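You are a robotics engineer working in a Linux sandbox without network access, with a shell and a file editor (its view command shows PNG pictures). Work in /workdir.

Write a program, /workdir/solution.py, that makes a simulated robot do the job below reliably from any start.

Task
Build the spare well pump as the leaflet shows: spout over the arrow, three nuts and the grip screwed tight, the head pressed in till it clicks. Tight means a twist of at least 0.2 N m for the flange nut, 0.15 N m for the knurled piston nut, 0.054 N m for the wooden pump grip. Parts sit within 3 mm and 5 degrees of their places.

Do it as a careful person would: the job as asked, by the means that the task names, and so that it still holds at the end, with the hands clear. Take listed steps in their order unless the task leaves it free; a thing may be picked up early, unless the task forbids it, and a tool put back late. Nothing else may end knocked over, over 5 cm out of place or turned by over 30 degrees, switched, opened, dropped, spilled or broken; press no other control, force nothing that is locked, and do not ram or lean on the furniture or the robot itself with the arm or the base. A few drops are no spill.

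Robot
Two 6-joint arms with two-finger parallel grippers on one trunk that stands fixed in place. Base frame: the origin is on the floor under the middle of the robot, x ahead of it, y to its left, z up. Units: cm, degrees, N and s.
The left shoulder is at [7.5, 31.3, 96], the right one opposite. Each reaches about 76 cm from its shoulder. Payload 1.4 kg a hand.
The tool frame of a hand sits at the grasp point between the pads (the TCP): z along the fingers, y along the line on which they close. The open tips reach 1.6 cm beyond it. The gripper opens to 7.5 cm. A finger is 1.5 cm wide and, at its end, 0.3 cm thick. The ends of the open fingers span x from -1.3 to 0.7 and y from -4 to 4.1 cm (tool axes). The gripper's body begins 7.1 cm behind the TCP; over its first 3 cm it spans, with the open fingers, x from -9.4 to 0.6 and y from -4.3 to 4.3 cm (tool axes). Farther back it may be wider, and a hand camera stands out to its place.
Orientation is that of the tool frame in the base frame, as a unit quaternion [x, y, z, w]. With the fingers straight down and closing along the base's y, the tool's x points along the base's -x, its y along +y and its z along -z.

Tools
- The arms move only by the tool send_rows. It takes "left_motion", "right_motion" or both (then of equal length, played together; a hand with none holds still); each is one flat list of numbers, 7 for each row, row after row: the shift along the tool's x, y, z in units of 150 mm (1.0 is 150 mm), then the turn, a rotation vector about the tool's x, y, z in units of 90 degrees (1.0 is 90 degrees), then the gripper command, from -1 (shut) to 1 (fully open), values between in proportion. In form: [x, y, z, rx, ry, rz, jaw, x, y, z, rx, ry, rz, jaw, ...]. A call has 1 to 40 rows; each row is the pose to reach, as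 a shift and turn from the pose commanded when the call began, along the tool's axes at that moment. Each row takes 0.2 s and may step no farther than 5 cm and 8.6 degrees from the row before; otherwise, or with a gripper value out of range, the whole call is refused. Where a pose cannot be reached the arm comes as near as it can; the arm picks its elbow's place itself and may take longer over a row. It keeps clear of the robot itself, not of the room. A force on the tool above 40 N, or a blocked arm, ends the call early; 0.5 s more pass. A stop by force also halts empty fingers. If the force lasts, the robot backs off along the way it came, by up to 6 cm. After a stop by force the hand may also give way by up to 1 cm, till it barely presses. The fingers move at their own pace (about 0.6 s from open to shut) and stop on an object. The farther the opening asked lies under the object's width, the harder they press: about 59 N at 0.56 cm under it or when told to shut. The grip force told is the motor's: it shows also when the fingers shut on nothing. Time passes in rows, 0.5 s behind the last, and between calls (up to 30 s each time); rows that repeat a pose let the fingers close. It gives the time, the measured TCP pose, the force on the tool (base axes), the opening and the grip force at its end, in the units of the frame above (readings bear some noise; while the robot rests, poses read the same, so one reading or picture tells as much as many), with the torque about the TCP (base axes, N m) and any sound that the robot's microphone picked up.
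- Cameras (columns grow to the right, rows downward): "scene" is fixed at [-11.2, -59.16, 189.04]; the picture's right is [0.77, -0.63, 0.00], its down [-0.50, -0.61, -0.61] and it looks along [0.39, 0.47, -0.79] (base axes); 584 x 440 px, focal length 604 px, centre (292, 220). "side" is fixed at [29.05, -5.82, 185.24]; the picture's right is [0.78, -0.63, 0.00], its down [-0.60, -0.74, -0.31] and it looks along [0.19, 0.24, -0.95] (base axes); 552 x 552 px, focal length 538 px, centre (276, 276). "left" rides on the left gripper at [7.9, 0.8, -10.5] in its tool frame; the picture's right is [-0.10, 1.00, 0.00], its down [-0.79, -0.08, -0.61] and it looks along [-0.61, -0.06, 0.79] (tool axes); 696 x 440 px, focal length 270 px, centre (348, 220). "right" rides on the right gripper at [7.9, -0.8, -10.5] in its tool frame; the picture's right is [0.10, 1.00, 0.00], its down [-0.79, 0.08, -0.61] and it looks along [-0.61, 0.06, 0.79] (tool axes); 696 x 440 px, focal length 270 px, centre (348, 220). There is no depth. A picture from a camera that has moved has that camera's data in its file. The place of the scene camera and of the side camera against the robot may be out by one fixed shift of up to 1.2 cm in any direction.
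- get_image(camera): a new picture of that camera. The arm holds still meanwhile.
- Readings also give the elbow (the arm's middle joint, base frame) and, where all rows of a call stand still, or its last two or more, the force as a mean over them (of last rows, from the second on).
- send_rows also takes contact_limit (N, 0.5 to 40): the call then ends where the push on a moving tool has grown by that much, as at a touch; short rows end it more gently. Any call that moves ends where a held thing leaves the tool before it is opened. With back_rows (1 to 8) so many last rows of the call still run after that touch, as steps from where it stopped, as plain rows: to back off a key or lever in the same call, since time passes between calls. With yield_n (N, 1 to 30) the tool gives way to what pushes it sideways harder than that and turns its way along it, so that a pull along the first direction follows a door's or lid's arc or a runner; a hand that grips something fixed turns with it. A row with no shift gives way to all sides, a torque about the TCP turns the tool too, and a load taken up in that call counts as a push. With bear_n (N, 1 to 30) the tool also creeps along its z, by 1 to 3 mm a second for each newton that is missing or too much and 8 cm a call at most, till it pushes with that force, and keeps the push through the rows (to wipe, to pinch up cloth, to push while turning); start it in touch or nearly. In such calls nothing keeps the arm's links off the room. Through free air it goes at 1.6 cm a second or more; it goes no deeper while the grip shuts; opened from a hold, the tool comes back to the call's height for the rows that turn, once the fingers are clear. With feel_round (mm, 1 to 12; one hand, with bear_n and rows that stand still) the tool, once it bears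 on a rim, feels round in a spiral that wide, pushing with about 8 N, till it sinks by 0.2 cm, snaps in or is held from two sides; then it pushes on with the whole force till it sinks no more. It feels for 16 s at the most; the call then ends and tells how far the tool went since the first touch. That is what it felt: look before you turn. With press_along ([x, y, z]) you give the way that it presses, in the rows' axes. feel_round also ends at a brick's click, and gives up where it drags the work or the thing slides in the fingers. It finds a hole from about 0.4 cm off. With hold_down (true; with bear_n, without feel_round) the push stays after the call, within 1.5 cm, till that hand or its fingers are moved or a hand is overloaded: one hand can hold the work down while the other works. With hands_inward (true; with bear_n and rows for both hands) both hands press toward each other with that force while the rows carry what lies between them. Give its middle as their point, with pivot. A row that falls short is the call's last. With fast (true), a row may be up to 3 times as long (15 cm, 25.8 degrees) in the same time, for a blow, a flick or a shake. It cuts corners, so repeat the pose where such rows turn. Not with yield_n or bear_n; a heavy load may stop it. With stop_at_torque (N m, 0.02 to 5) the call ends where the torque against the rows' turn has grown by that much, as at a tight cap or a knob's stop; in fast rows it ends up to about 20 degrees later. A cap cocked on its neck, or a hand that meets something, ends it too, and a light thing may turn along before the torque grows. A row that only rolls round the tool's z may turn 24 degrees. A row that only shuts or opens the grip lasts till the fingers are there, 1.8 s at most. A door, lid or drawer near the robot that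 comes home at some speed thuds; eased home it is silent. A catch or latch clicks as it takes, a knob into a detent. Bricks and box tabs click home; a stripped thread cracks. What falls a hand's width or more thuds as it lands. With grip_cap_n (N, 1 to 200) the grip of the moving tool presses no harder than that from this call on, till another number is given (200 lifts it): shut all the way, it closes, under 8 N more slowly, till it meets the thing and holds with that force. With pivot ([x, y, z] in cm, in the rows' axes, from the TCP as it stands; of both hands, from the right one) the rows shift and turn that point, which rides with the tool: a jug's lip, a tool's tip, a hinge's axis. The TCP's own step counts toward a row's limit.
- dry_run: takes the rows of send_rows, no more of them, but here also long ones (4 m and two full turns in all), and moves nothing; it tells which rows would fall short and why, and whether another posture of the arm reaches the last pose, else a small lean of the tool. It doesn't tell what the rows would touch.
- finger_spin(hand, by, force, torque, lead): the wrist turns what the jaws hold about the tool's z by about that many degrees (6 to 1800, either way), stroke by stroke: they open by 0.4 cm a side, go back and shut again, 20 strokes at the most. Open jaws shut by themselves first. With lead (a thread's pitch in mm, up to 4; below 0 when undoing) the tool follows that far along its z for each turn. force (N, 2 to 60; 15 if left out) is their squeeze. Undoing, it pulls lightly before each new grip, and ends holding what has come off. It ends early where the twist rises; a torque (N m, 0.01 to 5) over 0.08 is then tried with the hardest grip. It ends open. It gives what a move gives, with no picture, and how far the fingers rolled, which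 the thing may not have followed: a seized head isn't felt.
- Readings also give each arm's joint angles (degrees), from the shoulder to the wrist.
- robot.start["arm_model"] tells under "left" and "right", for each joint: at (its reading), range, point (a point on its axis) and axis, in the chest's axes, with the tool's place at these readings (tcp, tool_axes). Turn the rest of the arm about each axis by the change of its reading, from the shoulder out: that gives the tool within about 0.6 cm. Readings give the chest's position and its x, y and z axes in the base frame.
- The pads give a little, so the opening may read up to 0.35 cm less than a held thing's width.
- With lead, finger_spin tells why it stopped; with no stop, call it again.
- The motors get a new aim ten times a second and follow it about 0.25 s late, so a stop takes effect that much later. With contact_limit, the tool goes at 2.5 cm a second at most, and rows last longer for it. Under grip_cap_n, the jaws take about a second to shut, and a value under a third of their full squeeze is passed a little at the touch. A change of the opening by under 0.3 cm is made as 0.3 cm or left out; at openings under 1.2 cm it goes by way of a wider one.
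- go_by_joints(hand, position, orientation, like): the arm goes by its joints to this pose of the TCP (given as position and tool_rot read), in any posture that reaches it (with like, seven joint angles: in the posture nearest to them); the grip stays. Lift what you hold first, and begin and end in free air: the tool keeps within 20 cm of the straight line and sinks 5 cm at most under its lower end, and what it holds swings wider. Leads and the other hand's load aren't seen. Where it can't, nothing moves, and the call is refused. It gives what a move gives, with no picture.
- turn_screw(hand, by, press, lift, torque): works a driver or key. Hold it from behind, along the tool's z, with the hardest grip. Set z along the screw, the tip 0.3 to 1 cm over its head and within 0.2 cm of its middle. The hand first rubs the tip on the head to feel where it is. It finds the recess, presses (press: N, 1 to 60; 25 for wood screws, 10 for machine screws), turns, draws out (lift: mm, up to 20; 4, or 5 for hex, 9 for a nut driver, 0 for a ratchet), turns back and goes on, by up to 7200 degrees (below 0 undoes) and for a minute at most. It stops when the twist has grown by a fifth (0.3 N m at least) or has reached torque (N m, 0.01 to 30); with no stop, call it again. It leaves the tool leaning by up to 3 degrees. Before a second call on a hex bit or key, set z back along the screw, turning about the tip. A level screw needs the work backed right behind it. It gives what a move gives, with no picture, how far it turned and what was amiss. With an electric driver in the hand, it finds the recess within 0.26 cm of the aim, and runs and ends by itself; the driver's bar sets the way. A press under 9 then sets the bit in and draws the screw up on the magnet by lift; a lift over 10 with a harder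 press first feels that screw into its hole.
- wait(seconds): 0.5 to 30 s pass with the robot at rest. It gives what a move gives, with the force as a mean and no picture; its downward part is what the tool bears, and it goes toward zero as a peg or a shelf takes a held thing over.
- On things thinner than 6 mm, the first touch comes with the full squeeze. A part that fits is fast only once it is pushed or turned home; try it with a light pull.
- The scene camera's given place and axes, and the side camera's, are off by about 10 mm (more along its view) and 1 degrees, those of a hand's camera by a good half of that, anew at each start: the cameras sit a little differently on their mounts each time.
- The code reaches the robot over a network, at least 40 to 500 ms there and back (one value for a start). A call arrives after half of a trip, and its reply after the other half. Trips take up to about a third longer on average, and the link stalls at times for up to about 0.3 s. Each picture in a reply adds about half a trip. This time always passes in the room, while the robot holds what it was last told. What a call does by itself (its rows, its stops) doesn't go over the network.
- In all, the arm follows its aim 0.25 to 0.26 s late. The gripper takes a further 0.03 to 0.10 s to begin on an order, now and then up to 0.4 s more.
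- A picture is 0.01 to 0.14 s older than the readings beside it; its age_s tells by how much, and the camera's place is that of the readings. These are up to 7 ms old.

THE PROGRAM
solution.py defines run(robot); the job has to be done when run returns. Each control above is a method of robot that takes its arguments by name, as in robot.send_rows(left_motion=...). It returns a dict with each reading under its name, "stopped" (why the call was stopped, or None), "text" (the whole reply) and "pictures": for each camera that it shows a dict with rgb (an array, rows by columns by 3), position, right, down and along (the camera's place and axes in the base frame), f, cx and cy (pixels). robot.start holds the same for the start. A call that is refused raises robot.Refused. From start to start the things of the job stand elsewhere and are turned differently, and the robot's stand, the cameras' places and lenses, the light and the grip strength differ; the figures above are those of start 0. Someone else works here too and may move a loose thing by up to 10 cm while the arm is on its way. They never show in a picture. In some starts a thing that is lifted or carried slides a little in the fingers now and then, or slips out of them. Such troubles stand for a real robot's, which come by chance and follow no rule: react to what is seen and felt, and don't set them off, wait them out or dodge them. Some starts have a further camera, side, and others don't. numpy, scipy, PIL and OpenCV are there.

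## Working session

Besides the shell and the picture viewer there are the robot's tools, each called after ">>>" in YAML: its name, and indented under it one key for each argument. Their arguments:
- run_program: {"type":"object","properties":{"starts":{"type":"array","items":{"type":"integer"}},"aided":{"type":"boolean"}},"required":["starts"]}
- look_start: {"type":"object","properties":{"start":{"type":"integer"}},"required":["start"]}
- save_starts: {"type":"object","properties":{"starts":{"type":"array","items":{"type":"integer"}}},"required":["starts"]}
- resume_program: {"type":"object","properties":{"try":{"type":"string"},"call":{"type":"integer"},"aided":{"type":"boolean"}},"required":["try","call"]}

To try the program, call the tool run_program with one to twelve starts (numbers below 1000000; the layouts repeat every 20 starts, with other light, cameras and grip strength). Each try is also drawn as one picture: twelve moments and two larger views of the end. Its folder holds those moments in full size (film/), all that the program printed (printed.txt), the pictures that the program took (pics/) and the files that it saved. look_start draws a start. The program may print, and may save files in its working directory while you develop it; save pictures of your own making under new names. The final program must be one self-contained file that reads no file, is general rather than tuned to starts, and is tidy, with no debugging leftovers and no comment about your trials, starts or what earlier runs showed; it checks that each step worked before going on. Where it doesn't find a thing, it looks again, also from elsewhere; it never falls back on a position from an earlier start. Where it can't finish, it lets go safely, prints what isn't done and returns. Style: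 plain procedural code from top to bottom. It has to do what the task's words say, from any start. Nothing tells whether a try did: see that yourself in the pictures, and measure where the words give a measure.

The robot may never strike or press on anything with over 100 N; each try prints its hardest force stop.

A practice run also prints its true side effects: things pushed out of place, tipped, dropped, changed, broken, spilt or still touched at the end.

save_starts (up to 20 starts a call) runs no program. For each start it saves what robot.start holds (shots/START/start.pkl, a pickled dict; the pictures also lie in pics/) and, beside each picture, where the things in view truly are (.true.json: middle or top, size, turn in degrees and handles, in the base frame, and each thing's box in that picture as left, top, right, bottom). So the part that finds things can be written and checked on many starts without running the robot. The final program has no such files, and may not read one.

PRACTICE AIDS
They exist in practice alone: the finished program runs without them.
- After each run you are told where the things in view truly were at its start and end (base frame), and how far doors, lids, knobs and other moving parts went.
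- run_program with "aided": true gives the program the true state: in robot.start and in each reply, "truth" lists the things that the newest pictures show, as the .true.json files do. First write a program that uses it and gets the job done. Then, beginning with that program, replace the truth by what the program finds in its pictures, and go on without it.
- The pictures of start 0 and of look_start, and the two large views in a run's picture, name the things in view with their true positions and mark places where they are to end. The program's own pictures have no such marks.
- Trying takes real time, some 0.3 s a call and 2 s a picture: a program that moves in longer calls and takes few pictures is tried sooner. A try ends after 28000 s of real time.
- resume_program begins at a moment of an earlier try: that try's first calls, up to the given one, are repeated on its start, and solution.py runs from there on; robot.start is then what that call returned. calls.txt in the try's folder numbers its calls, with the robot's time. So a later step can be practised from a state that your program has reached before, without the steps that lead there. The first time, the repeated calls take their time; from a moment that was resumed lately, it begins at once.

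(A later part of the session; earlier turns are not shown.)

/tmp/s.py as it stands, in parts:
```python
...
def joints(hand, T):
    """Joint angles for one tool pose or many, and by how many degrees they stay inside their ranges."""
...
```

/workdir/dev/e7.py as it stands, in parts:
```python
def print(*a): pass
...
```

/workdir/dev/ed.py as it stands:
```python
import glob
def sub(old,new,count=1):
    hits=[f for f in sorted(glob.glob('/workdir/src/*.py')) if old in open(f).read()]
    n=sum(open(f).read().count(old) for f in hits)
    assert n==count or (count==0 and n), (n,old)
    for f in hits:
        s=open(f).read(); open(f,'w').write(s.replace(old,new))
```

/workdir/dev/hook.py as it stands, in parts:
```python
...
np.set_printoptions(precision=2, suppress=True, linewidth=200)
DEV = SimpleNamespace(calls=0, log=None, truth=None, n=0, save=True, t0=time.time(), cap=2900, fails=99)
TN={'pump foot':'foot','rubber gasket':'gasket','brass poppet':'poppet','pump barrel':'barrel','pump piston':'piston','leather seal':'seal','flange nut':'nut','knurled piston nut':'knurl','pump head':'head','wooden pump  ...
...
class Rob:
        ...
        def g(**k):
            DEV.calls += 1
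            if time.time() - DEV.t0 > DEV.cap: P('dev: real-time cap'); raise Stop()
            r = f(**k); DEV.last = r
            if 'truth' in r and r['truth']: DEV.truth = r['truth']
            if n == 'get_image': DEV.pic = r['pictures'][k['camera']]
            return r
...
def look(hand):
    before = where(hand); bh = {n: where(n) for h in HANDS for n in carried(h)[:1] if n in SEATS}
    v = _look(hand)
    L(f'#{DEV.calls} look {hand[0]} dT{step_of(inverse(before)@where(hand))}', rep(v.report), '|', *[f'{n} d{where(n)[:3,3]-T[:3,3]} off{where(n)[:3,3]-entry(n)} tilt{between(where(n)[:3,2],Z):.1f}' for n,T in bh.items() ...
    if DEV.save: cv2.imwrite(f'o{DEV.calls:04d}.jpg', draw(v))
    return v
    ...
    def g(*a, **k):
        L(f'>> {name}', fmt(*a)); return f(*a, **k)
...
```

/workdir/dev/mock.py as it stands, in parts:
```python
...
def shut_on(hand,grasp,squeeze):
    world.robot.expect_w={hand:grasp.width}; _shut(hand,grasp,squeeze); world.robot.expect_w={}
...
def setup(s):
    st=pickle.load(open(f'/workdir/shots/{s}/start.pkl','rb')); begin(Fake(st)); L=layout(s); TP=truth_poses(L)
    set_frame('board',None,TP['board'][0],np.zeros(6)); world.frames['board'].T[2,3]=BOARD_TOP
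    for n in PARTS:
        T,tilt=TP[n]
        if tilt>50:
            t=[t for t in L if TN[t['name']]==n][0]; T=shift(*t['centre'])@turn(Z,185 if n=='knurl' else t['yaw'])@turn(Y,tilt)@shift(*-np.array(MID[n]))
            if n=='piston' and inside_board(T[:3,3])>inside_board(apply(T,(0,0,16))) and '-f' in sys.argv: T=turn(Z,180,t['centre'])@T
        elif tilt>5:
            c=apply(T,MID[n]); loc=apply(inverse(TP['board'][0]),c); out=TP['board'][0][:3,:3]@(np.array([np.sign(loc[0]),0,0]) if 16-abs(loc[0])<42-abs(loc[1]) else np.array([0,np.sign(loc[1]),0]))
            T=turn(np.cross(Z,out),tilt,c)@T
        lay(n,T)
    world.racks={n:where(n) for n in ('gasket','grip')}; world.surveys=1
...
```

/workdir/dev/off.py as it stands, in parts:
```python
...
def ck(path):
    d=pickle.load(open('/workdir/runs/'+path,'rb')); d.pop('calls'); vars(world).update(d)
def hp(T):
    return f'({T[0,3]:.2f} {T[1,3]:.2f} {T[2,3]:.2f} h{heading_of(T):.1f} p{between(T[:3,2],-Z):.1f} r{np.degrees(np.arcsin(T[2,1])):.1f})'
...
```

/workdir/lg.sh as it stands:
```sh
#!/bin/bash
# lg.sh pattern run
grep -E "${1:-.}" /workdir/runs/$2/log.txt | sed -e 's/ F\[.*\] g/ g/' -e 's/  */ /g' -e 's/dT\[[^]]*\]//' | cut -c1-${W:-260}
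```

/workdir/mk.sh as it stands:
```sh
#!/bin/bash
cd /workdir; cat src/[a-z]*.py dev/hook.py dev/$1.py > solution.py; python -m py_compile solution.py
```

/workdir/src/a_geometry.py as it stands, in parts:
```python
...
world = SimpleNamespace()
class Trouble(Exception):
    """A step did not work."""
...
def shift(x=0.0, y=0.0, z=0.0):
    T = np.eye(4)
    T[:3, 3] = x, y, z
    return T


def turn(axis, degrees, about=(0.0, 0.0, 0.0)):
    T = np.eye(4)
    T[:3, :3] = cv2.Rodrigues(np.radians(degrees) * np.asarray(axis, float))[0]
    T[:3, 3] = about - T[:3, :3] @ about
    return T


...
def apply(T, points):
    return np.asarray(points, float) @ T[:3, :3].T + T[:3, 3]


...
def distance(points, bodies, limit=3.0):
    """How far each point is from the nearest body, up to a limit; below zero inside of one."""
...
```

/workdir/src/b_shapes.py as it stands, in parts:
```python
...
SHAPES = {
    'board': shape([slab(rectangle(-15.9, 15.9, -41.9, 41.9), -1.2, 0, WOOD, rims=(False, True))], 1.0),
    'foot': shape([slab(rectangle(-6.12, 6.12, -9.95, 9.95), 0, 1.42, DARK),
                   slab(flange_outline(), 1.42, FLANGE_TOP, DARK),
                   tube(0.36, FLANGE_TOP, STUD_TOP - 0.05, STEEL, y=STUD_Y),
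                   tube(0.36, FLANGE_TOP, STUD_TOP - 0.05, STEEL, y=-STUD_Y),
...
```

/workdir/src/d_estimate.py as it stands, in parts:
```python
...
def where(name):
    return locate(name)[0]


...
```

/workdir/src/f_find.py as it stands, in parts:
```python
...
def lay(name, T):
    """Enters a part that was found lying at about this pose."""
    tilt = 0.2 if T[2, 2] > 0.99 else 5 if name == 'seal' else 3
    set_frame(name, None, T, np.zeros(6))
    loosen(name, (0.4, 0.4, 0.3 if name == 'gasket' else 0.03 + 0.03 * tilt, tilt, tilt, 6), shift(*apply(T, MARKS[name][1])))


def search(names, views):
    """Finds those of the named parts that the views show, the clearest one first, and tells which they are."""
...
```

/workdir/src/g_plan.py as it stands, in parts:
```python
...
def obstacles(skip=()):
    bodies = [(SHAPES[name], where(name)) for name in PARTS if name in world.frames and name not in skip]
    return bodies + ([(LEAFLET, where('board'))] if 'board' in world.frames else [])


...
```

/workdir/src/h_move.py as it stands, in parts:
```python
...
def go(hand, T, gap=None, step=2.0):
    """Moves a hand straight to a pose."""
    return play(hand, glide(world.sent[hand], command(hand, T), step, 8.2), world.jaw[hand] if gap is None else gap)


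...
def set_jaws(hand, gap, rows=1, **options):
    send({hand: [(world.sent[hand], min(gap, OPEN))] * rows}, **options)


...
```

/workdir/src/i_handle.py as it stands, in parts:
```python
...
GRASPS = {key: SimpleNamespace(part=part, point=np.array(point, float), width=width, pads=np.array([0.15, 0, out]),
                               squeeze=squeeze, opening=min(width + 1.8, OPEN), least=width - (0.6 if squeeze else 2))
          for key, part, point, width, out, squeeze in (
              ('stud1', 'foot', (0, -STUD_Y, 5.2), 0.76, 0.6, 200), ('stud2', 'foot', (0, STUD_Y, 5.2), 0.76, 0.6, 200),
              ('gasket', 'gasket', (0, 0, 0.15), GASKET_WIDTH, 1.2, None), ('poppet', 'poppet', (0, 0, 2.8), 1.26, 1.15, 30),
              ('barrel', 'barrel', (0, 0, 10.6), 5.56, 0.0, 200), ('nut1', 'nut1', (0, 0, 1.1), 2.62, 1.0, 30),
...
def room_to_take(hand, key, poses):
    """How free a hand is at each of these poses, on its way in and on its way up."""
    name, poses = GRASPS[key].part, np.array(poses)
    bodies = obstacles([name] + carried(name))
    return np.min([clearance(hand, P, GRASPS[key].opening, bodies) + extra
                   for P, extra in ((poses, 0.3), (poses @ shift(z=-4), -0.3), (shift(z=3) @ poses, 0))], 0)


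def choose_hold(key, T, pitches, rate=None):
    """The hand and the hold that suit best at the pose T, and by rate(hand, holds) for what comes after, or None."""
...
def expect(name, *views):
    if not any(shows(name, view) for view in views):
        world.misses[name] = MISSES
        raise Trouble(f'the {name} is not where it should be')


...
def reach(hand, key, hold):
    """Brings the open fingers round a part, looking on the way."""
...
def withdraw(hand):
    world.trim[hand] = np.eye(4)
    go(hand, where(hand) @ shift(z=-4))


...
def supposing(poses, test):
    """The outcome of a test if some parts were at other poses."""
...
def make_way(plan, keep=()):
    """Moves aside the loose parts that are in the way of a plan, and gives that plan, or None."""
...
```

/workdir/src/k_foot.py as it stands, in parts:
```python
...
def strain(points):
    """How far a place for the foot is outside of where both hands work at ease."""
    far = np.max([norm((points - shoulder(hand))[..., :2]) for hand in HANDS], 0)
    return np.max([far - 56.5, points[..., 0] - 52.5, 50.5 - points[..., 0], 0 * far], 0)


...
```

```bash
cd /workdir; grep -n "left the tool" -r runs/04*/log.txt runs/05*/log.txt | cut -c1-330; echo; W=260 ./lg.sh "^#(11[89]|12[0-9]) |!!!!" 053_start15; cat src/d_*.py | sed -n 60,131p; grep -n "def lay" -A14 src/f_find.py; grep -n "def ground" -B8 -A6 src/*.py
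```

```text
runs/048_start1/log.txt:54:#27 t50 l n3 (38.36 30.83 75.26 h90.2 p35.1 r0.0) lag[ 0.12 -0.03  0.08] [0.1 0.  0.1] F[0.3, -0.1, 1.1] T[-0.03, 0.02, -0.01] g5.24/5.1  stopped in row 3 (left hand): the held thing left the tool; the commanded pose is now the measured one 
runs/048_start15/log.txt:180:#119 t169 l n3 (51.98 46.05 75.33 h89.7 p24.7 r0.5) lag[-0.01  0.    0.06] [-0.  0.  0.] F[-3.3, -0.6, 0.2] T[-0.01, -0.01, -0.02] g5.4/4.8  stopped in row 3 (left hand): the held thing left the tool; the commanded pose is now the measured one 
runs/049_start1/log.txt:55:#28 t48 l n3 (38.21 30.74 75.21 h90.0 p35.0 r-0.1) lag[ 0.12 -0.05  0.07] [ 0.  -0.2  0.2] F[0.3, -1.7, -0.2] T[0.0, 0.02, 0.0] g5.24/5.0  stopped in row 1 (left hand): the held thing left the tool; the commanded pose is now the measured one 
runs/049_start15/log.txt:202:#136 t179 l n3 (52.06 45.89 75.16 h89.5 p24.5 r0.6) lag[ 0.01 -0.03 -0.09] [-0.3  0.2 -0.1] F[-0.8, 0.3, 1.6] T[0.02, -0.03, 0.04] g5.11/5.2  stopped in row 3 (left hand): the held thing left the tool; the commanded pose is now the measured one 
runs/049_start15/log.txt:719:#569 t790 r n14 (52.15 -1.03 80.47 h24.9 p66.3 r0.4) lag[0.1  0.34 0.54] [ 0.6 -1.3  5.1] F[-1.2, -1.8, 2.0] T[0.02, -0.1, 0.01] g0.0/41.6  stopped in row 10 (right hand): the held thing left the tool; the commanded pose is now the measured one 
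runs/052_start6/log.txt:472:#304 t528 l n3 (40.80 36.25 75.26 h89.2 p25.1 r-0.4) lag[-0.09 -0.03  0.07] [-0.  -0.2  0.1] F[-0.4, -0.2, 0.6] T[0.0, 0.02, 0.01] g5.38/4.6  stopped in row 3 (left hand): the held thing left the tool; the commanded pose is now the measured one 
runs/053_start0/log.txt:226:#143 t235 l n3 (51.58 43.21 75.29 h90.2 p24.8 r-0.0) lag[ 0.05 -0.08  0.07] [-0.1  0.  -0.1] F[-0.4, 0.0, -0.1] T[-0.03, -0.02, -0.01] g5.42/4.8  stopped in row 3 (left hand): the held thing left the tool; the commanded pose is now the measured one 
runs/053_start15/log.txt:202:#125 t164 l n3 (51.73 46.02 75.34 h90.0 p24.6 r-0.0) lag[-0.01  0.03  0.07] [-0.2 -0.  -0.1] F[0.8, -0.6, 0.6] T[-0.03, 0.0, 0.04] g5.4/4.3  stopped in row 3 (left hand): the held thing left the tool; the commanded pose is now the measured one 

#118 t155 l n4 (49.28 1.06 86.09 h-43.0 p40.0 r0.1) lag[-0.08 0.06 0.03] [0. 0. 0.] g2.52/0.0 
#120 t160 l n17 (51.88 44.35 79.01 h89.6 p24.3 r-0.2) lag[-0.01 0.1 0.04] [-0.4 0. -0.3] g7.47/0.1 
#121 look l  boar:483/100 barr:1091/93 gask:1004/97 left:293/100 |
#122 t161 l n2 (51.83 45.32 76.68 h89.9 p24.6 r-0.4) lag[ 0.09 -0.04 0.05] [-0.2 -0.4 -0.1] g7.47/0.1 
#123 look l  boar:462/96 barr:820/87 gask:1114/83 left:293/100 |
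#124 t162 l n1 (51.74 45.97 75.34 h89.9 p24.6 r0.0) lag[-0.01 -0.02 0.07] [-0.2 0. -0.2] g7.47/0.2 
#125 t164 l n3 (51.73 46.02 75.34 h90.0 p24.6 r-0.0) lag[-0.01 0.03 0.07] [-0.2 -0. -0.1] g5.4/4.3 stopped in row 3 (left hand): the held thing left the tool; the commanded pose is now the measured one 
!!!! Trouble('the gasket has slipped out of the left hand') ['lay_in', 'bring_in', 'fetch', 'pick', 'go', 'play', '<genexpr>', 'send', 'send']
#127 t166 l n2 (51.62 45.94 76.87 h90.0 p24.7 r0.2) lag[-0.02 -0.06 -0.09] [-0. 0. 0.] g6.77/0.0 {'grip_cap_n': 200} 
#128 t167 l n2 (51.53 44.28 80.39 h89.9 p24.5 r0.4) lag[-0.09 -0. -0.13] [-0.2 0.2 -0. ] g6.77/0.0 
#129 t170 l n13 (26.96 38.16 100.89 h-10.0 p19.9 r-0.0) lag[ 0.02 0.11 -0.11] [-0.2 -0.1 0. ] g6.77/0.0 
!!!! Stop() ['screw_on_grip', 'three_strokes', 'send', 'send']
    if name not in known:
        if name is None:
            T, J = np.eye(4), np.zeros((6, UNKNOWNS))
        elif name in HANDS:
            J = np.zeros((6, UNKNOWNS))
            T, J[:, SLOTS[name]] = true_tool(name, world.read[name], world.errors[name] + change[SLOTS[name]])
        else:
            T, J = locate(world.frames[name].parent, change, known)
            T, J = T @ world.frames[name].T @ pose(change[SLOTS[name]]), J.copy()
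            J[:, SLOTS[name]] = twists(T)
        known[name] = T, J
    return known[name]


def where(name):
    return locate(name)[0]


def set_frame(name, parent, T, doubt):
    world.frames[name] = SimpleNamespace(parent=parent, T=T)
    world.doubt[SLOTS[name]] = 0
    world.doubt[:, SLOTS[name]] = 0
    loosen(name, doubt)


def loosen(name, doubt, axes=None, company=()):
    """Allows that a thing has moved a little along and about its own axes, or the given ones, alone or in company."""
    spread, ways = np.zeros((UNKNOWNS, 6)), twists(where(name) if axes is None else axes) * doubt
    for mover in (name, *company):
        spread[SLOTS[mover]] = np.linalg.solve(twists(where(mover)), ways)
    world.doubt += spread @ spread.T


def things_may_slide(amount):
    """Allows that the foot has slid on the board, and the board with its load on the table."""
    if 'foot' in world.frames:
        doubt = np.array((0.1, 0.1, 0, 0, 0, 0.7)) * amount
        loosen('foot', doubt)
        loosen('board', doubt * (1, 1, 0, 0, 0, 0.2), None,
               [name for name in PARTS if name in world.frames and world.frames[name].parent is None])


def attach(name, parent):
    """Lets a thing ride with another parent from now on."""
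    (T, J), (P, K) = locate(name), locate(parent)
    F = np.eye(UNKNOWNS)
    F[SLOTS[name]] = np.linalg.solve(twists(T), J - K)
    world.doubt = F @ world.doubt @ F.T
    world.frames[name] = SimpleNamespace(parent=parent, T=inverse(P) @ T)


def commit(change, information):
    world.doubt = np.linalg.solve(np.eye(UNKNOWNS) + world.doubt @ information, world.doubt)
    world.doubt = (world.doubt + world.doubt.T) / 2
    for hand in HANDS:
        world.errors[hand] += change[SLOTS[hand]]
    for name, frame in world.frames.items():
        frame.T = frame.T @ pose(change[SLOTS[name]])


def learn(rows, misses, doubts):
    """Takes in measurements other than pictures: rows of a Jacobian, each with its miss and its doubt."""
    rows = np.array(rows) / np.array(doubts)[:, None]
    information = rows.T @ rows
    pull = rows.T @ (np.array(misses) / doubts)
    commit(np.linalg.solve(np.eye(UNKNOWNS) + world.doubt @ information, world.doubt @ pull), information)


def point_rows(name, point, other):
    """How a point that rides with one frame moves against another frame, per unit of each unknown."""
    return np.c_[np.eye(3), np.cross(point, np.eye(3)).T * -1] @ (locate(name)[1] - locate(other)[1])

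185:def lay(name, T):
186-    """Enters a part that was found lying at about this pose."""
187-    tilt = 0.2 if T[2, 2] > 0.99 else 5 if name == 'seal' else 3
188-    set_frame(name, None, T, np.zeros(6))
189-    loosen(name, (0.4, 0.4, 0.3 if name == 'gasket' else 0.03 + 0.03 * tilt, tilt, tilt, 6), shift(*apply(T, MARKS[name][1])))
190-
191-
192-def search(names, views):
193-    """Finds those of the named parts that the views show, the clearest one first, and tells which they are."""
194-    away = names + [rider for name in names for rider in carried(name)]
195-    parts = [(SHAPES[name], where(name)) for name in world.frames if name in SHAPES and name not in away]
196-    masks = [uncovered(view, parts + view.hands) for view in views]
197-    entries = sorted(((score, name, T) for name in names for score, T in scan(name, views, masks)), key=lambda e: -e[0])
198-    found = {}
199-    for score, name, T in entries:
src/f_find.py-82-
src/f_find.py-83-
src/f_find.py-84-def inside_board(points):
src/f_find.py-85-    """How far points lie inside the board's edge, seen from above."""
src/f_find.py-86-    local = apply(inverse(where('board')), points)
src/f_find.py-87-    return np.minimum(16 - np.abs(local[..., 0]), 42 - np.abs(local[..., 1]))
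src/f_find.py-88-
src/f_find.py-89-
src/f_find.py:90:def ground(points):
src/f_find.py-91-    return np.where(inside_board(points) > 0, BOARD_TOP, TABLE_TOP) if 'board' in world.frames else BOARD_TOP
src/f_find.py-92-
src/f_find.py-93-
src/f_find.py-94-def rests(name):
src/f_find.py-95-    """The ways a part may lie on a level top: the turn of each, and the height of its origin over the top."""
src/f_find.py-96-    headings = 24 if name in ('foot', 'gasket', 'barrel', 'grip') else 1
```

```bash
cd /workdir; sed -n 224,232p runs/053_start0/log.txt | cut -c1-300; echo; sed -n 470,476p runs/052_start6/log.txt | cut -c1-300; echo;  sed -n 202,216p runs/053_start15/log.txt | cut -c1-300; sed -n 125,127p runs/053_start15/calls.txt | cut -c1-600; grep -n "the gasket has slipped" -r runs/0[345]*/printed.txt
```

```text
#141 t232 l n1 (51.52 43.15 75.39 h90.1 p24.7 r-0.3) lag[-0.01 -0.11  0.11] [-0.2 -0.2 -0.1] F[-0.7, -0.8, 1.3] T[0.01, 0.02, 0.0] g7.49/0.0   
#142 t233 l n1 (51.60 43.18 75.33 h90.2 p24.7 r0.1) lag[ 0.07 -0.11  0.11] [-0.2  0.1 -0.1] F[-3.3, 0.5, -0.1] T[0.01, -0.04, -0.02] g7.49/0.1   
#143 t235 l n3 (51.58 43.21 75.29 h90.2 p24.8 r-0.0) lag[ 0.05 -0.08  0.07] [-0.1  0.  -0.1] F[-0.4, 0.0, -0.1] T[-0.03, -0.02, -0.01] g5.42/4.8  stopped in row 3 (left hand): the held thing left the tool; the commanded pose is now the measured one 
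#144 t236 l n2 (51.54 43.23 78.79 h90.2 p24.9 r0.0) lag[-0.04  0.   -0.01] [0. 0. 0.] F[5.3, 0.8, -1.0] T[0.0, 0.06, 0.02] g5.39/3.1   
#145 look l dT[ 0.03  0.   -0.    0.01  0.05  0.04] boar:389/100 barr:1166/89 gask:1150/99 pist:104/83 left:261/97 | gasket d[-0.01  0.02 -0.08] off[-0.66 40.28 -2.33] tilt0.6
>> expect gasket 1150/0.99/0.97
#146 t242 l n18 (49.28 5.65 84.46 h-55.7 p25.3 r0.8) lag[-0.11  0.03  0.08] [ 0.1 -0.3  0.2] F[-3.7, 1.6, -0.3] T[0.02, -0.03, 0.05] g5.39/3.1   
#147 t244 l n4 (52.04 3.78 83.22 h-87.4 p25.3 r0.1) lag[-0.11 -0.06  0.12] [0.1 0.1 0.1] F[-3.7, 1.7, -0.1] T[-0.01, -0.01, 0.0] g5.39/2.7   
>> watch right

#302 t525 l n1 (40.63 36.19 75.32 h88.7 p24.7 r-0.1) lag[-0.2  -0.06  0.1 ] [-0.3  0.1 -0.3] F[-2.4, -0.3, 0.1] T[0.03, -0.02, -0.01] g7.46/0.1   
#303 t526 l n1 (40.78 36.22 75.26 h89.1 p25.1 r-0.2) lag[-0.11 -0.06  0.07] [-0.  0. -0.] F[0.7, 0.7, -0.5] T[0.05, 0.04, 0.03] g7.46/0.1   
#304 t528 l n3 (40.80 36.25 75.26 h89.2 p25.1 r-0.4) lag[-0.09 -0.03  0.07] [-0.  -0.2  0.1] F[-0.4, -0.2, 0.6] T[0.0, 0.02, 0.01] g5.38/4.6  stopped in row 3 (left hand): the held thing left the tool; the commanded pose is now the measured one 
#305 t530 l n2 (40.66 36.21 78.68 h89.1 p25.1 r0.0) lag[-0.11 -0.04 -0.08] [ 0.   0.3 -0.1] F[0.8, 0.1, -2.2] T[-0.02, -0.03, 0.01] g5.35/3.1   
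#306 look l dT[-0.    0.03  0.04 -0.06 -0.04 -0.1 ] boar:393/100 barr:1174/91 gask:982/99 left:222/97 | gasket d[-0.03  0.04 -0.02] off[-10.67  29.88  -2.33] tilt0.6
>> expect gasket 982/0.99/0.99
#307 t535 l n17 (46.27 8.40 84.97 h-47.9 p25.4 r0.1) lag[-0.01  0.07  0.02] [-0.1  0.   0.3] F[-3.7, 3.2, 1.1] T[-0.02, -0.04, 0.01] g5.35/3.2   

#125 t164 l n3 (51.73 46.02 75.34 h90.0 p24.6 r-0.0) lag[-0.01  0.03  0.07] [-0.2 -0.  -0.1] F[0.8, -0.6, 0.6] T[-0.03, 0.0, 0.04] g5.4/4.3  stopped in row 3 (left hand): the held thing left the tool; the commanded pose is now the measured one 
!!!! Trouble('the gasket has slipped out of the left hand') ['lay_in', 'bring_in', 'fetch', 'pick', 'go', 'play', '<genexpr>', 'send', 'send']
>> free_hands 
#127 t166 l n2 (51.62 45.94 76.87 h90.0 p24.7 r0.2) lag[-0.02 -0.06 -0.09] [-0.  0.  0.] F[-0.9, -1.1, -0.8] T[-0.02, 0.02, -0.02] g6.77/0.0 {'grip_cap_n': 200}  
#128 t167 l n2 (51.53 44.28 80.39 h89.9 p24.5 r0.4) lag[-0.09 -0.   -0.13] [-0.2  0.2 -0. ] F[-2.4, -0.6, -0.3] T[-0.04, 0.01, -0.03] g6.77/0.0   
>> park left
#129 t170 l n13 (26.96 38.16 100.89 h-10.0 p19.9 r-0.0) lag[ 0.02  0.11 -0.11] [-0.2 -0.1  0. ] F[-0.7, -1.3, -2.5] T[0.05, -0.02, 0.04] g6.77/0.0   
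>> park right
#130 t172 l n3 (36.01 44.01 98.99 h-24.7 p19.9 r0.4) lag[ 0.01  0.01 -0.02] [ 0.4 -0.1  0.3] F[-2.8, -2.4, -1.3] T[-0.01, 0.03, 0.03] g7.47/0.0   
#132 t174 l n5 (43.93 29.83 97.99 h-35.0 p25.2 r0.1) lag[-0.07 -0.17 -0.01] [-0.  -0.2  0. ] F[3.3, 0.5, -0.1] T[-0.04, 0.02, 0.02] g0.0/33.9   
#134 t176 l n5 (29.97 19.83 97.67 h-10.1 p0.2 r-0.0) lag[-0.03 -0.17 -0.33] [-0.1 -0.2 -0.1] F[-1.5, 0.4, -1.3] T[-0.06, -0.04, -0.05] g7.51/0.1   
#136 t178 l n4 (37.71 8.05 101.92 h-15.4 p24.8 r0.1) lag[-0.29  0.05 -0.08] [ 0.1  0.2 -0.4] F[-2.8, 2.0, -2.8] T[-0.02, -0.02, -0.04] g0.0/45.7   
>> park left
#138 t181 l n8 (26.81 37.99 101.01 h-10.2 p20.3 r0.2) lag[-0.19 -0.02  0.01] [ 0.1 -0.3 -0.2] F[-1.6, -0.3, -2.1] T[-0.02, -0.01, 0.03] g0.0/46.0   
#139 t183 r n3 (35.74 -44.00 98.95 h25.0 p19.8 r-0.3) lag[-0.25 -0.01 -0.05] [-0.4  0.  -0.1] F[-1.2, 2.7, -1.5] T[-0.02, 0.03, -0.06] g7.47/0.2   
125 163.6 s send_rows
126 164.4 s send_rows
127 165.6 s send_rows
runs/053_start15/printed.txt:1:While trying to lay the gasket on: the gasket has slipped out of the left hand.
```

```bash
cd /workdir; python - <<'E'
import glob,re
for f in sorted(glob.glob('runs/0[45]*/log.txt')):
    L=open(f).read().split('\n'); on=False; v=[]
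    for l in L:
        if l.startswith('>>>> lay the gasket'): on=True
        elif l.startswith(('>>>>','==','!!!!')): on=False
        m=re.search(r' g([\d.]+)/(-?[\d.]+)',l)
        if on and m and 5.0<float(m[1])<5.7: v.append(float(m[2]))
    if v: print(f,len(v),min(v),max(v), sorted(v)[:4])
E
```

```text
runs/048_start1/log.txt 13 4.0 5.1 [4.0, 4.0, 4.0, 4.1]
runs/048_start15/log.txt 13 2.4 4.8 [2.4, 2.8, 2.8, 2.9]
runs/048_start9/log.txt 17 4.1 5.0 [4.1, 4.3, 4.3, 4.4]
runs/049_start1/log.txt 10 3.9 5.2 [3.9, 3.9, 4.1, 4.2]
runs/049_start13/log.txt 13 4.0 4.8 [4.0, 4.0, 4.0, 4.1]
runs/049_start15/log.txt 14 4.0 5.2 [4.0, 4.3, 4.3, 4.3]
runs/049_start9/log.txt 12 4.1 5.0 [4.1, 4.1, 4.2, 4.4]
runs/051_start1/log.txt 15 4.1 5.0 [4.1, 4.2, 4.4, 4.5]
runs/051_start13/log.txt 10 4.1 5.0 [4.1, 4.1, 4.3, 4.4]
runs/051_start15/log.txt 8 2.5 3.7 [2.5, 2.8, 2.9, 3.0]
runs/051_start9/log.txt 11 4.0 5.1 [4.0, 4.1, 4.1, 4.3]
runs/052_start0/log.txt 13 4.1 5.1 [4.1, 4.1, 4.2, 4.2]
runs/052_start19/log.txt 13 3.8 26.2 [3.8, 4.0, 4.1, 4.1]
runs/052_start6/log.txt 12 3.1 4.6 [3.1, 3.2, 3.3, 3.5]
runs/053_start0/log.txt 14 2.6 4.8 [2.6, 2.7, 3.0, 3.1]
runs/053_start15/log.txt 13 2.5 4.3 [2.5, 2.5, 2.7, 2.8]
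runs/053_start19/log.txt 15 3.7 4.7 [3.7, 3.9, 4.1, 4.1]
runs/053_start2/log.txt 7 3.5 4.6 [3.5, 4.1, 4.3, 4.3]
```

```bash
cd /workdir; cp -r src v/src_old_5; cd dev; PYTHONPATH=. python - <<'E'
from ed import sub
sub("""        if grasp.part == 'gasket' and 'left the tool' in (reply['stopped'] or '') or world.gap[hand] < grasp.least:""",
"""        if world.gap[hand] < grasp.least or not grasp.squeeze and reply[hand + '_grip_force'] < 1:""",1)
sub("""    choices = []
    for poses in map(np.array, sets):
        free = room_to_take(hand, name, poses @ hold)
        if free.max() > 0.4:
            choices.append(poses[(np.minimum(free, 0.8) + joints(hand, poses @ hold)[1] / 100).argmax()])
        if len(choices) == 60:
            break
    return choices
""","""    choices = []
    for poses in map(np.array, sets):
        free = room_to_take(hand, name, poses @ hold)
        if free.max() > 0.4:
            choices.append(poses[(np.minimum(free, 0.8) + joints(hand, poses @ hold)[1] / 100).argmax()])
    return choices
""",1)
sub('"""Up to sixty poses at which a hand can leave a part;','"""The poses at which a hand can leave a part;',1)
sub("""    T = next((T for T in choices if supposing({name: T}, test)), choices[0])
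""","""    T = next((T for T in choices if supposing({name: T}, test)), min(choices, key=lambda T: strain(T[:3, 3])))
""",1)
sub("""('disc', 'piston', (0, 0, 0.15), 4.06, 1.1, 200), ('seal', 'seal', (0, 0, 1.25), 4.24, 1.15, 15),
              ('knurl', 'knurl', (0, 0, 2.05), 2.44, 0.9, 40), ('head', 'head', (0, 0, 1.3), 5.76, 0.9, 200),
              ('grip', 'grip', (0, 0, 2.77), 2.16, 0.2, 200))}""",
"""('disc', 'piston', (0, 0, 0.15), 4.06, 1.1, 200), ('faces', 'piston', (0, 0, 0.7), 1.39, 2.45, 200),
              ('seal', 'seal', (0, 0, 1.25), 4.24, 1.15, 15), ('knurl', 'knurl', (0, 0, 2.05), 2.44, 0.9, 40),
              ('head', 'head', (0, 0, 1.3), 5.76, 0.9, 200), ('grip', 'grip', (0, 0, 2.77), 2.16, 0.2, 200))}""",1)
sub('''    """Ways to hold a part that is at the pose T: from all round if it stands, else with level jaws along it."""''',
'''    """Ways to hold a part that is at the pose T: from all round if it stands, else from its ends or its sides."""''',1)
sub("""            for pitch in (0, 10, -10, 20, -20, 30, 40, 50) for back in (0, 180)]""",
"""            for pitch in (0, 10, -10, 20, -20, 30, 40, 50) for back in ((90, 270) if key == 'faces' else (0, 180))]""",1)
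sub('''def stand_piston(test, keep):
    """Raises the lying piston by its rod, which turns between the lightly shut pads, and stands it on the board."""
    T = where('piston')
''','''def plan_raising():
    """The hand, the hold and the shifts that raise the lying piston by its rod, about the rim of its disc, or None."""
    T = where('piston')
''',1)
sub('''    taker = make_way(lambda: choose_hold('shank', T, (), rate), ('piston', *keep))
    if not taker:
        raise Trouble('the piston is out of reach')
    hand, hold = taker
    reach(hand, 'shank', hold)
''','''    taker = choose_hold('shank', T, (), rate)
    return taker and (*taker, shifts)


def plan_drawing():
    """The hand, the hold and the way by which the lying piston can be drawn to where it can be raised, or None."""
    T = where('piston')
    for way in np.outer(range(6, 28, 3), -where('board')[:3, 0]):
        swept = np.vstack([apply(T, SHAPES['piston'].at[::5]) + share * way for share in np.linspace(0, 1, 12)])
        if distance(swept, obstacles(['piston'])).min() > 0.5 and supposing({'piston': shift(*0.8 * way) @ T}, plan_raising):
            taker = choose_hold('faces', T, (), lambda hand, holds: room_to_take(hand, 'faces', shift(*way) @ T @ holds))
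            return taker and (*taker, way)
    return None


def draw_piston(hand, hold, way):
    reach(hand, 'faces', hold)
    shut_on(hand, GRASPS['faces'], 200)
    start = where(hand)
    for step in (0.6 * Z, way + 0.6 * Z, way):
        go(hand, shift(*step) @ start, step=1.0)
    lay('piston', shift(*(where(hand) - start)[:2, 3]) @ where('piston'))
    set_jaws(hand, GRASPS['faces'].opening, 2)
    withdraw(hand)
    expect('piston', look(hand))


def stand_piston(test, keep):
    """Raises the lying piston by its rod, which turns between the lightly shut pads, and stands it on the board."""
    if not make_way(plan_raising, ('piston', *keep)) and make_way(plan_drawing, ('piston', *keep)):
        draw_piston(*plan_drawing())
    plan = make_way(plan_raising, ('piston', *keep))
    if not plan:
        raise Trouble('the piston is out of reach')
    (hand, hold, shifts), T = plan, where('piston')
    reach(hand, 'shank', hold)
''',1)
E
cat > /tmp/t2.py <<'E'
exec(open('/workdir/dev/off.py').read())
ck('053_start19/ck_s6.pkl'); world.grasp={}
t=time.time(); p=plan_drawing(); print(p[0],hp(where('piston')@p[1]),p[2],time.time()-t)
T0=where('piston')
for x in (35,45,55,60,65,70):
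  for b in (-60,-90,-120):
    lay('piston',shift(x-60.2,0,0)@turn(Z,b+87,T0[:3,3])@T0)
    r=plan_raising(); p=not r and plan_drawing()
    print(x,b,'raise' if r else p and (p[0],hp(where('piston')@p[1]),p[2]))
E
python /tmp/t2.py
```

```text
right (59.17 -32.31 76.28 h2.5 p30.0 r-0.0) [-6.   -0.02  0.01] 0.045404672622680664
35 -60 raise
35 -90 raise
35 -120 raise
45 -60 raise
45 -90 raise
45 -120 raise
55 -60 raise
55 -90 raise
55 -120 raise
60 -60 raise
60 -90 ('right', '(58.94 -32.25 76.28 h-0.5 p30.0 r-0.0)', array([-6.  , -0.02,  0.01]))
60 -120 raise
65 -60 ('right', '(63.83 -33.05 75.77 h29.5 p50.0 r0.0)', array([-6.  , -0.02,  0.01]))
65 -90 ('right', '(63.57 -32.25 76.05 h-0.5 p40.0 r-0.0)', array([-12.  ,  -0.03,   0.01]))
65 -120 ('right', '(63.74 -31.61 76.28 h-30.5 p30.0 r-0.0)', array([-6.  , -0.02,  0.01]))
70 -60 ('right', '(68.83 -33.05 75.77 h29.5 p50.0 r0.0)', array([-12.  ,  -0.03,   0.01]))
70 -90 ('right', '(68.25 -32.24 75.77 h-0.5 p50.0 r-0.0)', array([-18.  ,  -0.05,   0.02]))
70 -120 ('right', '(68.43 -31.42 76.05 h-30.5 p40.0 r-0.0)', array([-9.  , -0.02,  0.01]))
```

```bash
cd /workdir; grep -h "lay piston\|lay knurl" runs/051_start9/log.txt runs/053_start19/log.txt runs/053_start2/log.txt runs/053_start15/log.txt | head -20; cd dev; PYTHONPATH=. python - <<'E'
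from ed import sub
sub("shift(*0.8 * way) @ T}, plan_raising","shift(*0.6 * way) @ T}, plan_raising",1)
E
sed -i 's/cap=2900/cap=4800/' hook.py; cat x7.py; cat ../lg.sh; ls /workdir/dev
```

```text
>> lay knurl (28.34 -15.27 72.00 tilt0.0@0 yaw0.0)
>> lay piston (48.13 -42.84 74.07 tilt96.0@-90 yaw90.0)
>> lay piston (48.67 -20.18 73.18 tilt0.0@0 yaw105.2)
>> lay knurl (60.81 -13.87 73.20 tilt0.0@0 yaw0.0)
>> lay piston (60.23 -31.96 74.07 tilt96.0@-89 yaw91.5)
>> lay piston (60.05 -31.68 74.07 tilt96.0@-89 yaw91.5)
>> lay piston (66.11 -3.22 73.20 tilt0.0@0 yaw0.0)
>> lay knurl (36.85 -14.16 73.20 tilt90.0@0 yaw0.0)
>> lay knurl (39.53 -14.03 73.27 tilt90.8@-173 yaw-36.7)
>> lay piston (54.45 -15.83 73.19 tilt0.0@0 yaw-15.0)
>> lay piston (47.78 -21.34 73.20 tilt0.0@0 yaw0.0)
>> lay knurl (41.53 31.62 73.20 tilt90.0@0 yaw0.0)
>> lay knurl (44.12 31.56 73.21 tilt89.2@-176 yaw-148.3)
>> lay knurl (44.01 31.21 73.20 tilt89.3@-178 yaw-119.2)
>> lay knurl (48.98 29.33 74.41 tilt90.0@-105 yaw165.0)
def run(robot):
    DEV.fails=2; full(robot)
#!/bin/bash
# lg.sh pattern run
grep -E "${1:-.}" /workdir/runs/$2/log.txt | sed -e 's/ F\[.*\] g/ g/' -e 's/  */ /g' -e 's/dT\[[^]]*\]//' | cut -c1-${W:-260}
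armerr.py
armerr2.py
boot.pkl
boot.py
colours.npy
colours.py
dims.pkl
dims.py
e1.py
e2.py
e3.py
e4.py
e5.py
e6.py
e7.py
ed.py
en.py
fitcol.py
fitdims.py
fitfinger.py
geo.py
hook.py
kin.py
lay.py
lens.pkl
lib0.py
mall.sh
mock.py
mont.py
off.py
sfm.py
t_arms.py
t_body.py
t_cls.py
t_edge.py
t_ent.py
t_err.py
t_f12.py
t_find.py
t_it.py
t_k.py
t_kn.py
t_kn2.py
t_kn3.py
t_lens.py
t_m1.py
t_m2.py
t_mv.py
t_pal.py
t_q.py
t_res.py
t_s2.py
t_seq.py
t_shot.py
t_stiff.py
t_stroke.py
t_w.py
t_z.py
tw.py
x1.py
x2.py
x3.py
x4.py
x5.py
x6.py
x7.py
```

```bash
cd /workdir/dev; sed -i "s/turn(Z,185 if n=='knurl' else t\['yaw'\])/turn(Z,185 if n=='knurl' else -89)/" mock.py; export OMP_NUM_THREADS=1; (python mock.py 19 9 > /tmp/a.txt 2>&1 & python mock.py 0 6 > /tmp/b.txt 2>&1; wait); cat /tmp/a.txt /tmp/b.txt; cd ..; ./mk.sh x7
```

```text
19 ok nut2(41,25) nut1(38,3) seal(51,-12) Dl seal(38,-5) Dl pist(63,-25) sq1 foot [50.22  3.95] -174 t1038 calls 419 looks 232 cpu 34
9 ok pist(48,-21) sq-0 foot [51.42  2.29] 179 t876 calls 336 looks 198 cpu 28
0 ok pist(58,51) knur(58,31) nut2(48,29) nut1(48,21) Dl Dl Dl sq-0 foot [51.88  4.07] -171 t1005 calls 408 looks 227 cpu 33
6 ok pist(58,-15) nut1(46,-13) nut2(38,-5) Dl Dl Dl Dl Dl Dl sq-0 foot [51.44  3.95] 176 t1021 calls 416 looks 229 cpu 33
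```

>>> run_program:
  starts: [100,119,106,103]

```text
start 100: the program ran to its end; ended at 573 s after 440 calls; force stops 0; side effects: none; picture: runs/054_start100/film.png
truly, at the start (base frame, cm): pump foot middle [67.5, 14.2, 76.4], turned -90.0 degrees; rubber gasket middle [50.8, 43.2, 74.1], turned -90.0 degrees; brass poppet middle [52.3, 24.9, 74.8], turned -108.0 degrees; pump barrel middle [64.2, 43.2, 79.4], turned -90.0 degrees; pump piston middle [48.2, -5.7, 81.4], turned -138.0 degrees; leather seal middle [72.1, -25.2, 73.9], turned -173.0 degrees; flange nut middle [54.0, 16.5, 74.0], turned -28.0 degrees; flange nut middle [53.4, 11.3, 74.0], turned -80.0 degrees; knurled piston nut middle [45.5, 11.9, 74.5], turned -82.0 degrees; pump head middle [64.9, -19.8, 74.6], turned -90.0 degrees; wooden pump grip middle [51.9, -17.8, 75.1], turned -90.0 degrees
truly, at the end (base frame, cm): pump foot middle [51.4, 3.3, 76.4], turned -86.0 degrees; rubber gasket middle [50.8, 3.1, 76.9], turned 94.0 degrees; brass poppet middle [50.8, 3.2, 76.8], turned -167.0 degrees; pump barrel middle [48.1, 3.2, 83.3], turned -86.0 degrees; pump piston middle [58.2, 51.3, 81.4], turned -137.0 degrees; leather seal middle [72.0, -25.3, 73.9], turned -173.0 degrees; flange nut middle [48.2, 16.0, 74.0], turned -133.0 degrees; flange nut middle [50.3, 9.8, 79.4], turned -132.0 degrees; knurled piston nut middle [48.4, 21.1, 74.5], turned -144.0 degrees; pump head middle [64.8, -19.9, 74.6], turned -90.0 degrees; wooden pump grip middle [51.8, -17.9, 75.1], turned -90.0 degrees; pump board middle [60.8, 14.1, 73.2], turned -90.0 degrees; pump leaflet middle [91.0, 10.6, 85.3], turned -89.0 degrees
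While trying to put the second flange nut on: no hand can bring the nut2 to its place.
dev: stop after Trouble('the nut2 is not where it should be')
t 573 calls 440 real 878

start 119: the program ran to its end; ended at 658 s after 384 calls; force stops 0; side effects: none; picture: runs/054_start119/film.png
truly, at the start (base frame, cm): pump foot middle [57.3, 13.4, 76.4], turned -90.0 degrees; rubber gasket middle [40.5, 42.3, 74.1], turned -90.0 degrees; brass poppet middle [33.5, 15.0, 73.6], turned 135.0 degrees; pump barrel middle [53.9, 42.4, 79.4], turned -90.0 degrees; pump piston middle [59.3, -40.1, 73.2], turned 147.0 degrees; leather seal middle [61.5, -8.2, 73.9], turned -93.0 degrees; flange nut middle [45.2, 12.0, 74.0], turned 138.0 degrees; flange nut middle [44.7, 20.5, 74.0], turned -60.0 degrees; knurled piston nut middle [59.8, -14.0, 74.5], turned 121.0 degrees; pump head middle [54.9, -20.6, 74.6], turned -90.0 degrees; wooden pump grip middle [41.9, -18.7, 75.1], turned -90.0 degrees
truly, at the end (base frame, cm): pump foot middle [50.3, 4.4, 76.4], turned -94.0 degrees; rubber gasket middle [49.6, 4.3, 76.9], turned 86.0 degrees; brass poppet middle [49.8, 4.4, 76.8], turned 145.0 degrees; pump barrel middle [47.0, 4.6, 83.3], turned -94.0 degrees; pump piston middle [59.3, -40.1, 73.2], turned 147.0 degrees; leather seal middle [48.8, -14.7, 73.9], turned -89.0 degrees; flange nut middle [50.2, 11.0, 78.7], turned 34.0 degrees; flange nut middle [49.2, -2.2, 78.7], turned -100.0 degrees; knurled piston nut middle [59.8, -14.0, 74.5], turned 121.0 degrees; pump head middle [54.9, -20.7, 74.6], turned -90.0 degrees; wooden pump grip middle [41.9, -18.7, 75.1], turned -90.0 degrees; pump board middle [50.7, 13.3, 73.2], turned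 -90.0 degrees
While trying to put the piston in: the piston is not where it should be.
dev: stop after Trouble('the piston is not where it should be')
t 657 calls 384 real 1121

start 106: the program ran to its end; ended at 1825 s after 1084 calls; force stops 0; side effects: none; picture: runs/054_start106/film.png
truly, at the start (base frame, cm): pump foot middle [56.4, 14.6, 76.4], turned 83.0 degrees; rubber gasket middle [41.6, 37.0, 74.1], turned -91.0 degrees; brass poppet middle [43.6, 24.2, 74.8], turned 75.0 degrees; pump barrel middle [55.0, 36.7, 79.4], turned -91.0 degrees; pump piston middle [45.6, -10.3, 81.4], turned 76.0 degrees; leather seal middle [63.1, -24.5, 73.9], turned 138.0 degrees; flange nut middle [41.1, 15.6, 74.0], turned 17.0 degrees; flange nut middle [44.1, 3.5, 74.0], turned 138.0 degrees; knurled piston nut middle [38.2, -12.3, 74.5], turned -142.0 degrees; pump head middle [54.3, -26.3, 74.6], turned -91.0 degrees; wooden pump grip middle [41.3, -24.0, 75.1], turned -91.0 degrees; pump board middle [51.0, 7.8, 73.2], turned -91.0 degrees
truly, at the end (base frame, cm): pump foot middle [53.0, 5.0, 76.4], turned -93.0 degrees; rubber gasket middle [52.3, 5.1, 76.9], turned 88.0 degrees; brass poppet middle [52.3, 5.1, 76.8], turned -17.0 degrees; pump barrel middle [49.8, 5.2, 83.3], turned -92.0 degrees; pump piston middle [52.4, 5.0, 87.5], turned -124.0 degrees; leather seal middle [52.3, 5.1, 81.4], turned -72.0 degrees; flange nut middle [52.6, 11.7, 78.7], turned -79.0 degrees; flange nut middle [52.0, -1.5, 78.7], turned 100.0 degrees; knurled piston nut middle [52.4, 5.0, 82.3], turned -75.0 degrees; pump head middle [52.4, 5.1, 90.3], turned -122.0 degrees; wooden pump grip middle [52.4, 5.0, 96.4], turned -84.0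 degrees
While trying to set the barrel on: the barrel is not where it should be.
While trying to screw the grip on: the grip has swung too far in the fingers.
The pump is built.
t 1825 calls 1084 real 4349

start 103: the program ran to its end; ended at 1268 s after 864 calls; force stops 0; side effects: none; picture: runs/054_start103/film.png
truly, at the start (base frame, cm): pump foot middle [63.6, 2.0, 76.4], turned -90.0 degrees; rubber gasket middle [47.0, 31.0, 74.1], turned -90.0 degrees; brass poppet middle [45.5, -2.2, 74.8], turned 78.0 degrees; pump barrel middle [60.4, 31.0, 79.4], turned -90.0 degrees; pump piston middle [69.5, -26.8, 81.4], turned 127.0 degrees; leather seal middle [54.8, -40.9, 73.5], turned -19.0 degrees; flange nut middle [47.4, 10.5, 74.0], turned 149.0 degrees; flange nut middle [52.9, 1.3, 74.0], turned -81.0 degrees; knurled piston nut middle [46.3, -18.9, 74.5], turned -142.0 degrees; pump head middle [61.0, -32.0, 74.6], turned -90.0 degrees; wooden pump grip middle [48.0, -30.0, 75.1], turned -90.0 degrees
truly, at the end (base frame, cm): pump foot middle [50.2, 3.1, 76.4], turned -93.0 degrees; rubber gasket middle [49.6, 3.1, 76.9], turned 87.0 degrees; brass poppet middle [49.5, 3.1, 76.8], turned 123.0 degrees; pump barrel middle [47.0, 3.4, 83.3], turned -93.0 degrees; pump piston middle [49.5, 3.3, 87.5], turned 88.0 degrees; leather seal middle [49.5, 3.2, 81.4], turned -1.0 degrees; flange nut middle [49.3, -3.4, 78.7], turned 164.0 degrees; flange nut middle [50.0, 9.7, 78.7], turned -72.0 degrees; knurled piston nut middle [49.5, 3.3, 82.3], turned 135.0 degrees; pump head middle [49.6, 3.2, 90.3], turned -69.0 degrees; wooden pump grip middle [49.5, 3.2, 96.3], turned 87.0 degrees
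The pump is built.
t 1268 calls 864 real 2904
```

```bash
cd /workdir; W=230 ./lg.sh "^(>>>>|!!!!|==|>> (reach|set_down|lay|drag|nudged|expect))" 054_start100 | sed -n '/s4 call/,$p'; echo; W=230 ./lg.sh "." 054_start119 | sed -n '/s6 call/,$p' | head -70
```

```text
== s4 call 332 t 409 real 623
>>>> put the second flange nut on
>> reach left nut2 (49.33 29.36 75.10 h-73.0 p49.9 r-0.1)
>> expect nut2 231/1.00/0.67
>> expect nut2 246/0.90/0.93
>> set_down left nut2
>> lay nut2 (61.78 9.04 73.17 tilt0.0@0 yaw-60.5)
>> expect nut2 223/0.99/0.67
>> reach left nut2 (61.58 9.48 75.04 h-59.1 p50.0 r-0.0)
>> expect nut2 227/0.99/0.62
>> expect nut2 245/0.88/0.47
>> set_down left nut2
>> lay nut2 (61.78 9.04 73.17 tilt0.0@0 yaw-60.5)
>> expect nut2 225/1.00/0.63
>> reach left nut2 (61.68 9.56 75.04 h-57.9 p50.0 r-0.0)
>> expect nut2 227/0.99/0.62
>> expect nut2 247/0.91/0.50
>> set_down left nut2
>> lay nut2 (61.76 9.05 73.17 tilt0.0@0 yaw-60.2)
>> expect nut2 222/0.98/0.64
!!!! Trouble('no hand can bring the nut2 to its place') ['put_on_nut', 'bring_in', 'fetch']
== survey2 call 416 t 536 real 829
>>>> put the second flange nut on
>> reach left nut2 (61.71 9.35 75.06 h-58.7 p50.0 r-0.0)
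>> expect nut2 222/0.99/0.62
>> expect nut2 248/0.88/0.53
>> set_down left nut2
>> lay nut2 (49.19 16.50 73.18 tilt0.0@0 yaw-90.2)
>> expect nut2 18/1.00/1.00
!!!! Trouble('the nut2 is not where it should be') ['put_on_nut', 'bring_in', 'fetch', 'move_aside', 'set_down', 'expect']

== s6 call 358 t 610 real 1063
>>>> put the piston in
>> reach right faces (58.91 -32.39 76.31 h2.5 p30.0 r-0.0)
>> park left
#359 t613 l n10 (27.04 38.19 101.15 h-9.5 p20.1 r-0.3) lag[0.05 0.2 0.13] [-0.2 -0. 0.4] g4.03/0.0 
#360 t617 r n11 (56.93 -32.54 79.70 h2.8 p30.1 r0.0) lag[ 0.08 -0.07 -0.01] [ 0. -0.2 0.3] g3.21/0.0 
#361 look r  boar:524/99 head:717/99 knur:195/99 righ:112/96 pist:617/44/t52! |
>> expect piston 617/0.44/0.52
!!!! Trouble('the piston is not where it should be') ['insert_piston', 'bring_in', 'fetch', 'move_aside', 'stand_piston', 'draw_piston', 'reach', 'expect']
>> free_hands 
#362 t619 r n2 (56.94 -32.45 79.72 h2.4 p30.3 r0.3) lag[-0.04 -0.04 -0.09] [ 0.1 -0.1 -0.1] g4.61/0.1 {'grip_cap_n': 200} 
#363 t620 r n2 (55.11 -32.57 82.93 h2.3 p30.5 r0.3) lag[ 0.2 -0.01 -0.24] [ 0. -0.3 -0.1] g4.61/0.0 
>> park left
>> park right
#364 t623 r n9 (27.06 -38.24 100.84 h9.9 p20.0 r-0.1) lag[ 0.12 -0.23 -0.12] [-0.1 -0.3 -0.1] g4.61/0.0 
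#365 t625 l n3 (35.82 43.81 99.08 h-24.7 p20.1 r-0.1) lag[-0.2 -0.19 0.07] [-0.1 0. 0.3] g7.5/0.0 
#367 t627 l n4 (43.88 30.03 98.28 h-35.3 p25.1 r-0.1) lag[-0.14 0.03 0.27] [-0.2 0. -0.3] g0.0/40.4 
#369 t630 l n5 (29.91 19.99 98.07 h-10.2 p0.5 r-0.4) lag[-0.11 0. 0.05] [-0.4 -0.1 -0.1] g7.47/0.1 
#371 t633 l n4 (37.96 7.86 102.18 h-15.2 p25.2 r-0.3) lag[-0.06 -0.12 0.15] [-0.3 -0.1 -0.2] g0.0/40.9 
>> park left
#373 t636 l n8 (27.12 38.10 101.18 h-9.5 p20.2 r0.0) lag[0.09 0.09 0.17] [ 0. -0.1 0.5] g0.0/40.9 
#374 t638 r n3 (36.09 -44.01 98.92 h24.6 p19.8 r-0.1) lag[ 0.09 -0.01 -0.08] [-0.1 0.1 -0.4] g7.5/0.1 
#376 t641 r n5 (43.92 -29.97 97.90 h35.2 p24.8 r-0.0) lag[-0.08 0.03 -0.1 ] [-0.1 0.1 0.2] g0.0/39.9 
#378 t644 r n5 (30.06 -20.08 98.13 h9.9 p0.1 r0.1) lag[ 0.05 -0.08 0.13] [ 0.1 0. -0.1] g7.47/0.0 
#380 t646 r n4 (38.18 -8.02 102.22 h15.0 p24.9 r-0.1) lag[ 0.17 -0.02 0.22] [-0.2 0.1 -0. ] g0.0/39.3 
>> park right
#382 t650 r n8 (26.76 -37.91 100.85 h10.0 p20.2 r-0.0) lag[-0.24 0.09 -0.15] [ 0. -0.2 -0. ] g0.0/39.3 
>> search []
>> search []
>> search ['piston']
>> lay piston (59.95 -31.37 74.07 tilt96.0@-89 yaw91.5)
 foot (50.72 4.92 73.28 tilt0.0@-121 yaw175.8) None 
 gasket (50.68 4.86 76.78 tilt0.1@2 yaw-4.0) foot 
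 barrel (50.64 4.98 77.11 tilt0.1@-142 yaw176.1) foot 
 poppet (50.81 4.91 75.22 tilt0.6@-135 yaw8.5) foot 
 nut1 (51.20 11.52 77.88 tilt0.3@-117 yaw-54.5) foot 
 nut2 (50.25 -1.68 77.88 tilt1.0@97 yaw3.5) foot 
 piston (59.86 -31.43 74.16 tilt95.5@-88 yaw89.2) None 
 seal (49.68 -14.08 73.26 tilt0.2@152 yaw-0.1) None 
 knurl (60.64 -13.53 73.19 tilt0.5@-1 yaw-5.8) None 
 head (55.77 -20.15 73.23 tilt0.4@103 yaw0.2) None 
 grip (42.78 -18.19 73.25 tilt0.2@-4 yaw-179.7) None 
== survey2 call 382 t 650 real 1114
>>>> put the piston in
>> reach right faces (58.79 -32.17 76.29 h2.1 p30.0 r0.0)
>> park left
#383 t657 r n10 (56.58 -32.20 79.75 h2.3 p29.8 r-0.1) lag[-0.21 0.05 0. ] [-0.1 0.1 0.3] g3.2/0.0 
#384 look r  boar:520/98 head:698/96 knur:197/99 righ:112/100 pist:607/46/t53! |
>> expect piston 607/0.46/0.53
!!!! Trouble('the piston is not where it should be') ['insert_piston', 'bring_in', 'fetch', 'move_aside', 'stand_piston', 'draw_piston', 'reach', 'expect']
dev: stop after Trouble('the piston is not where it should be')
```

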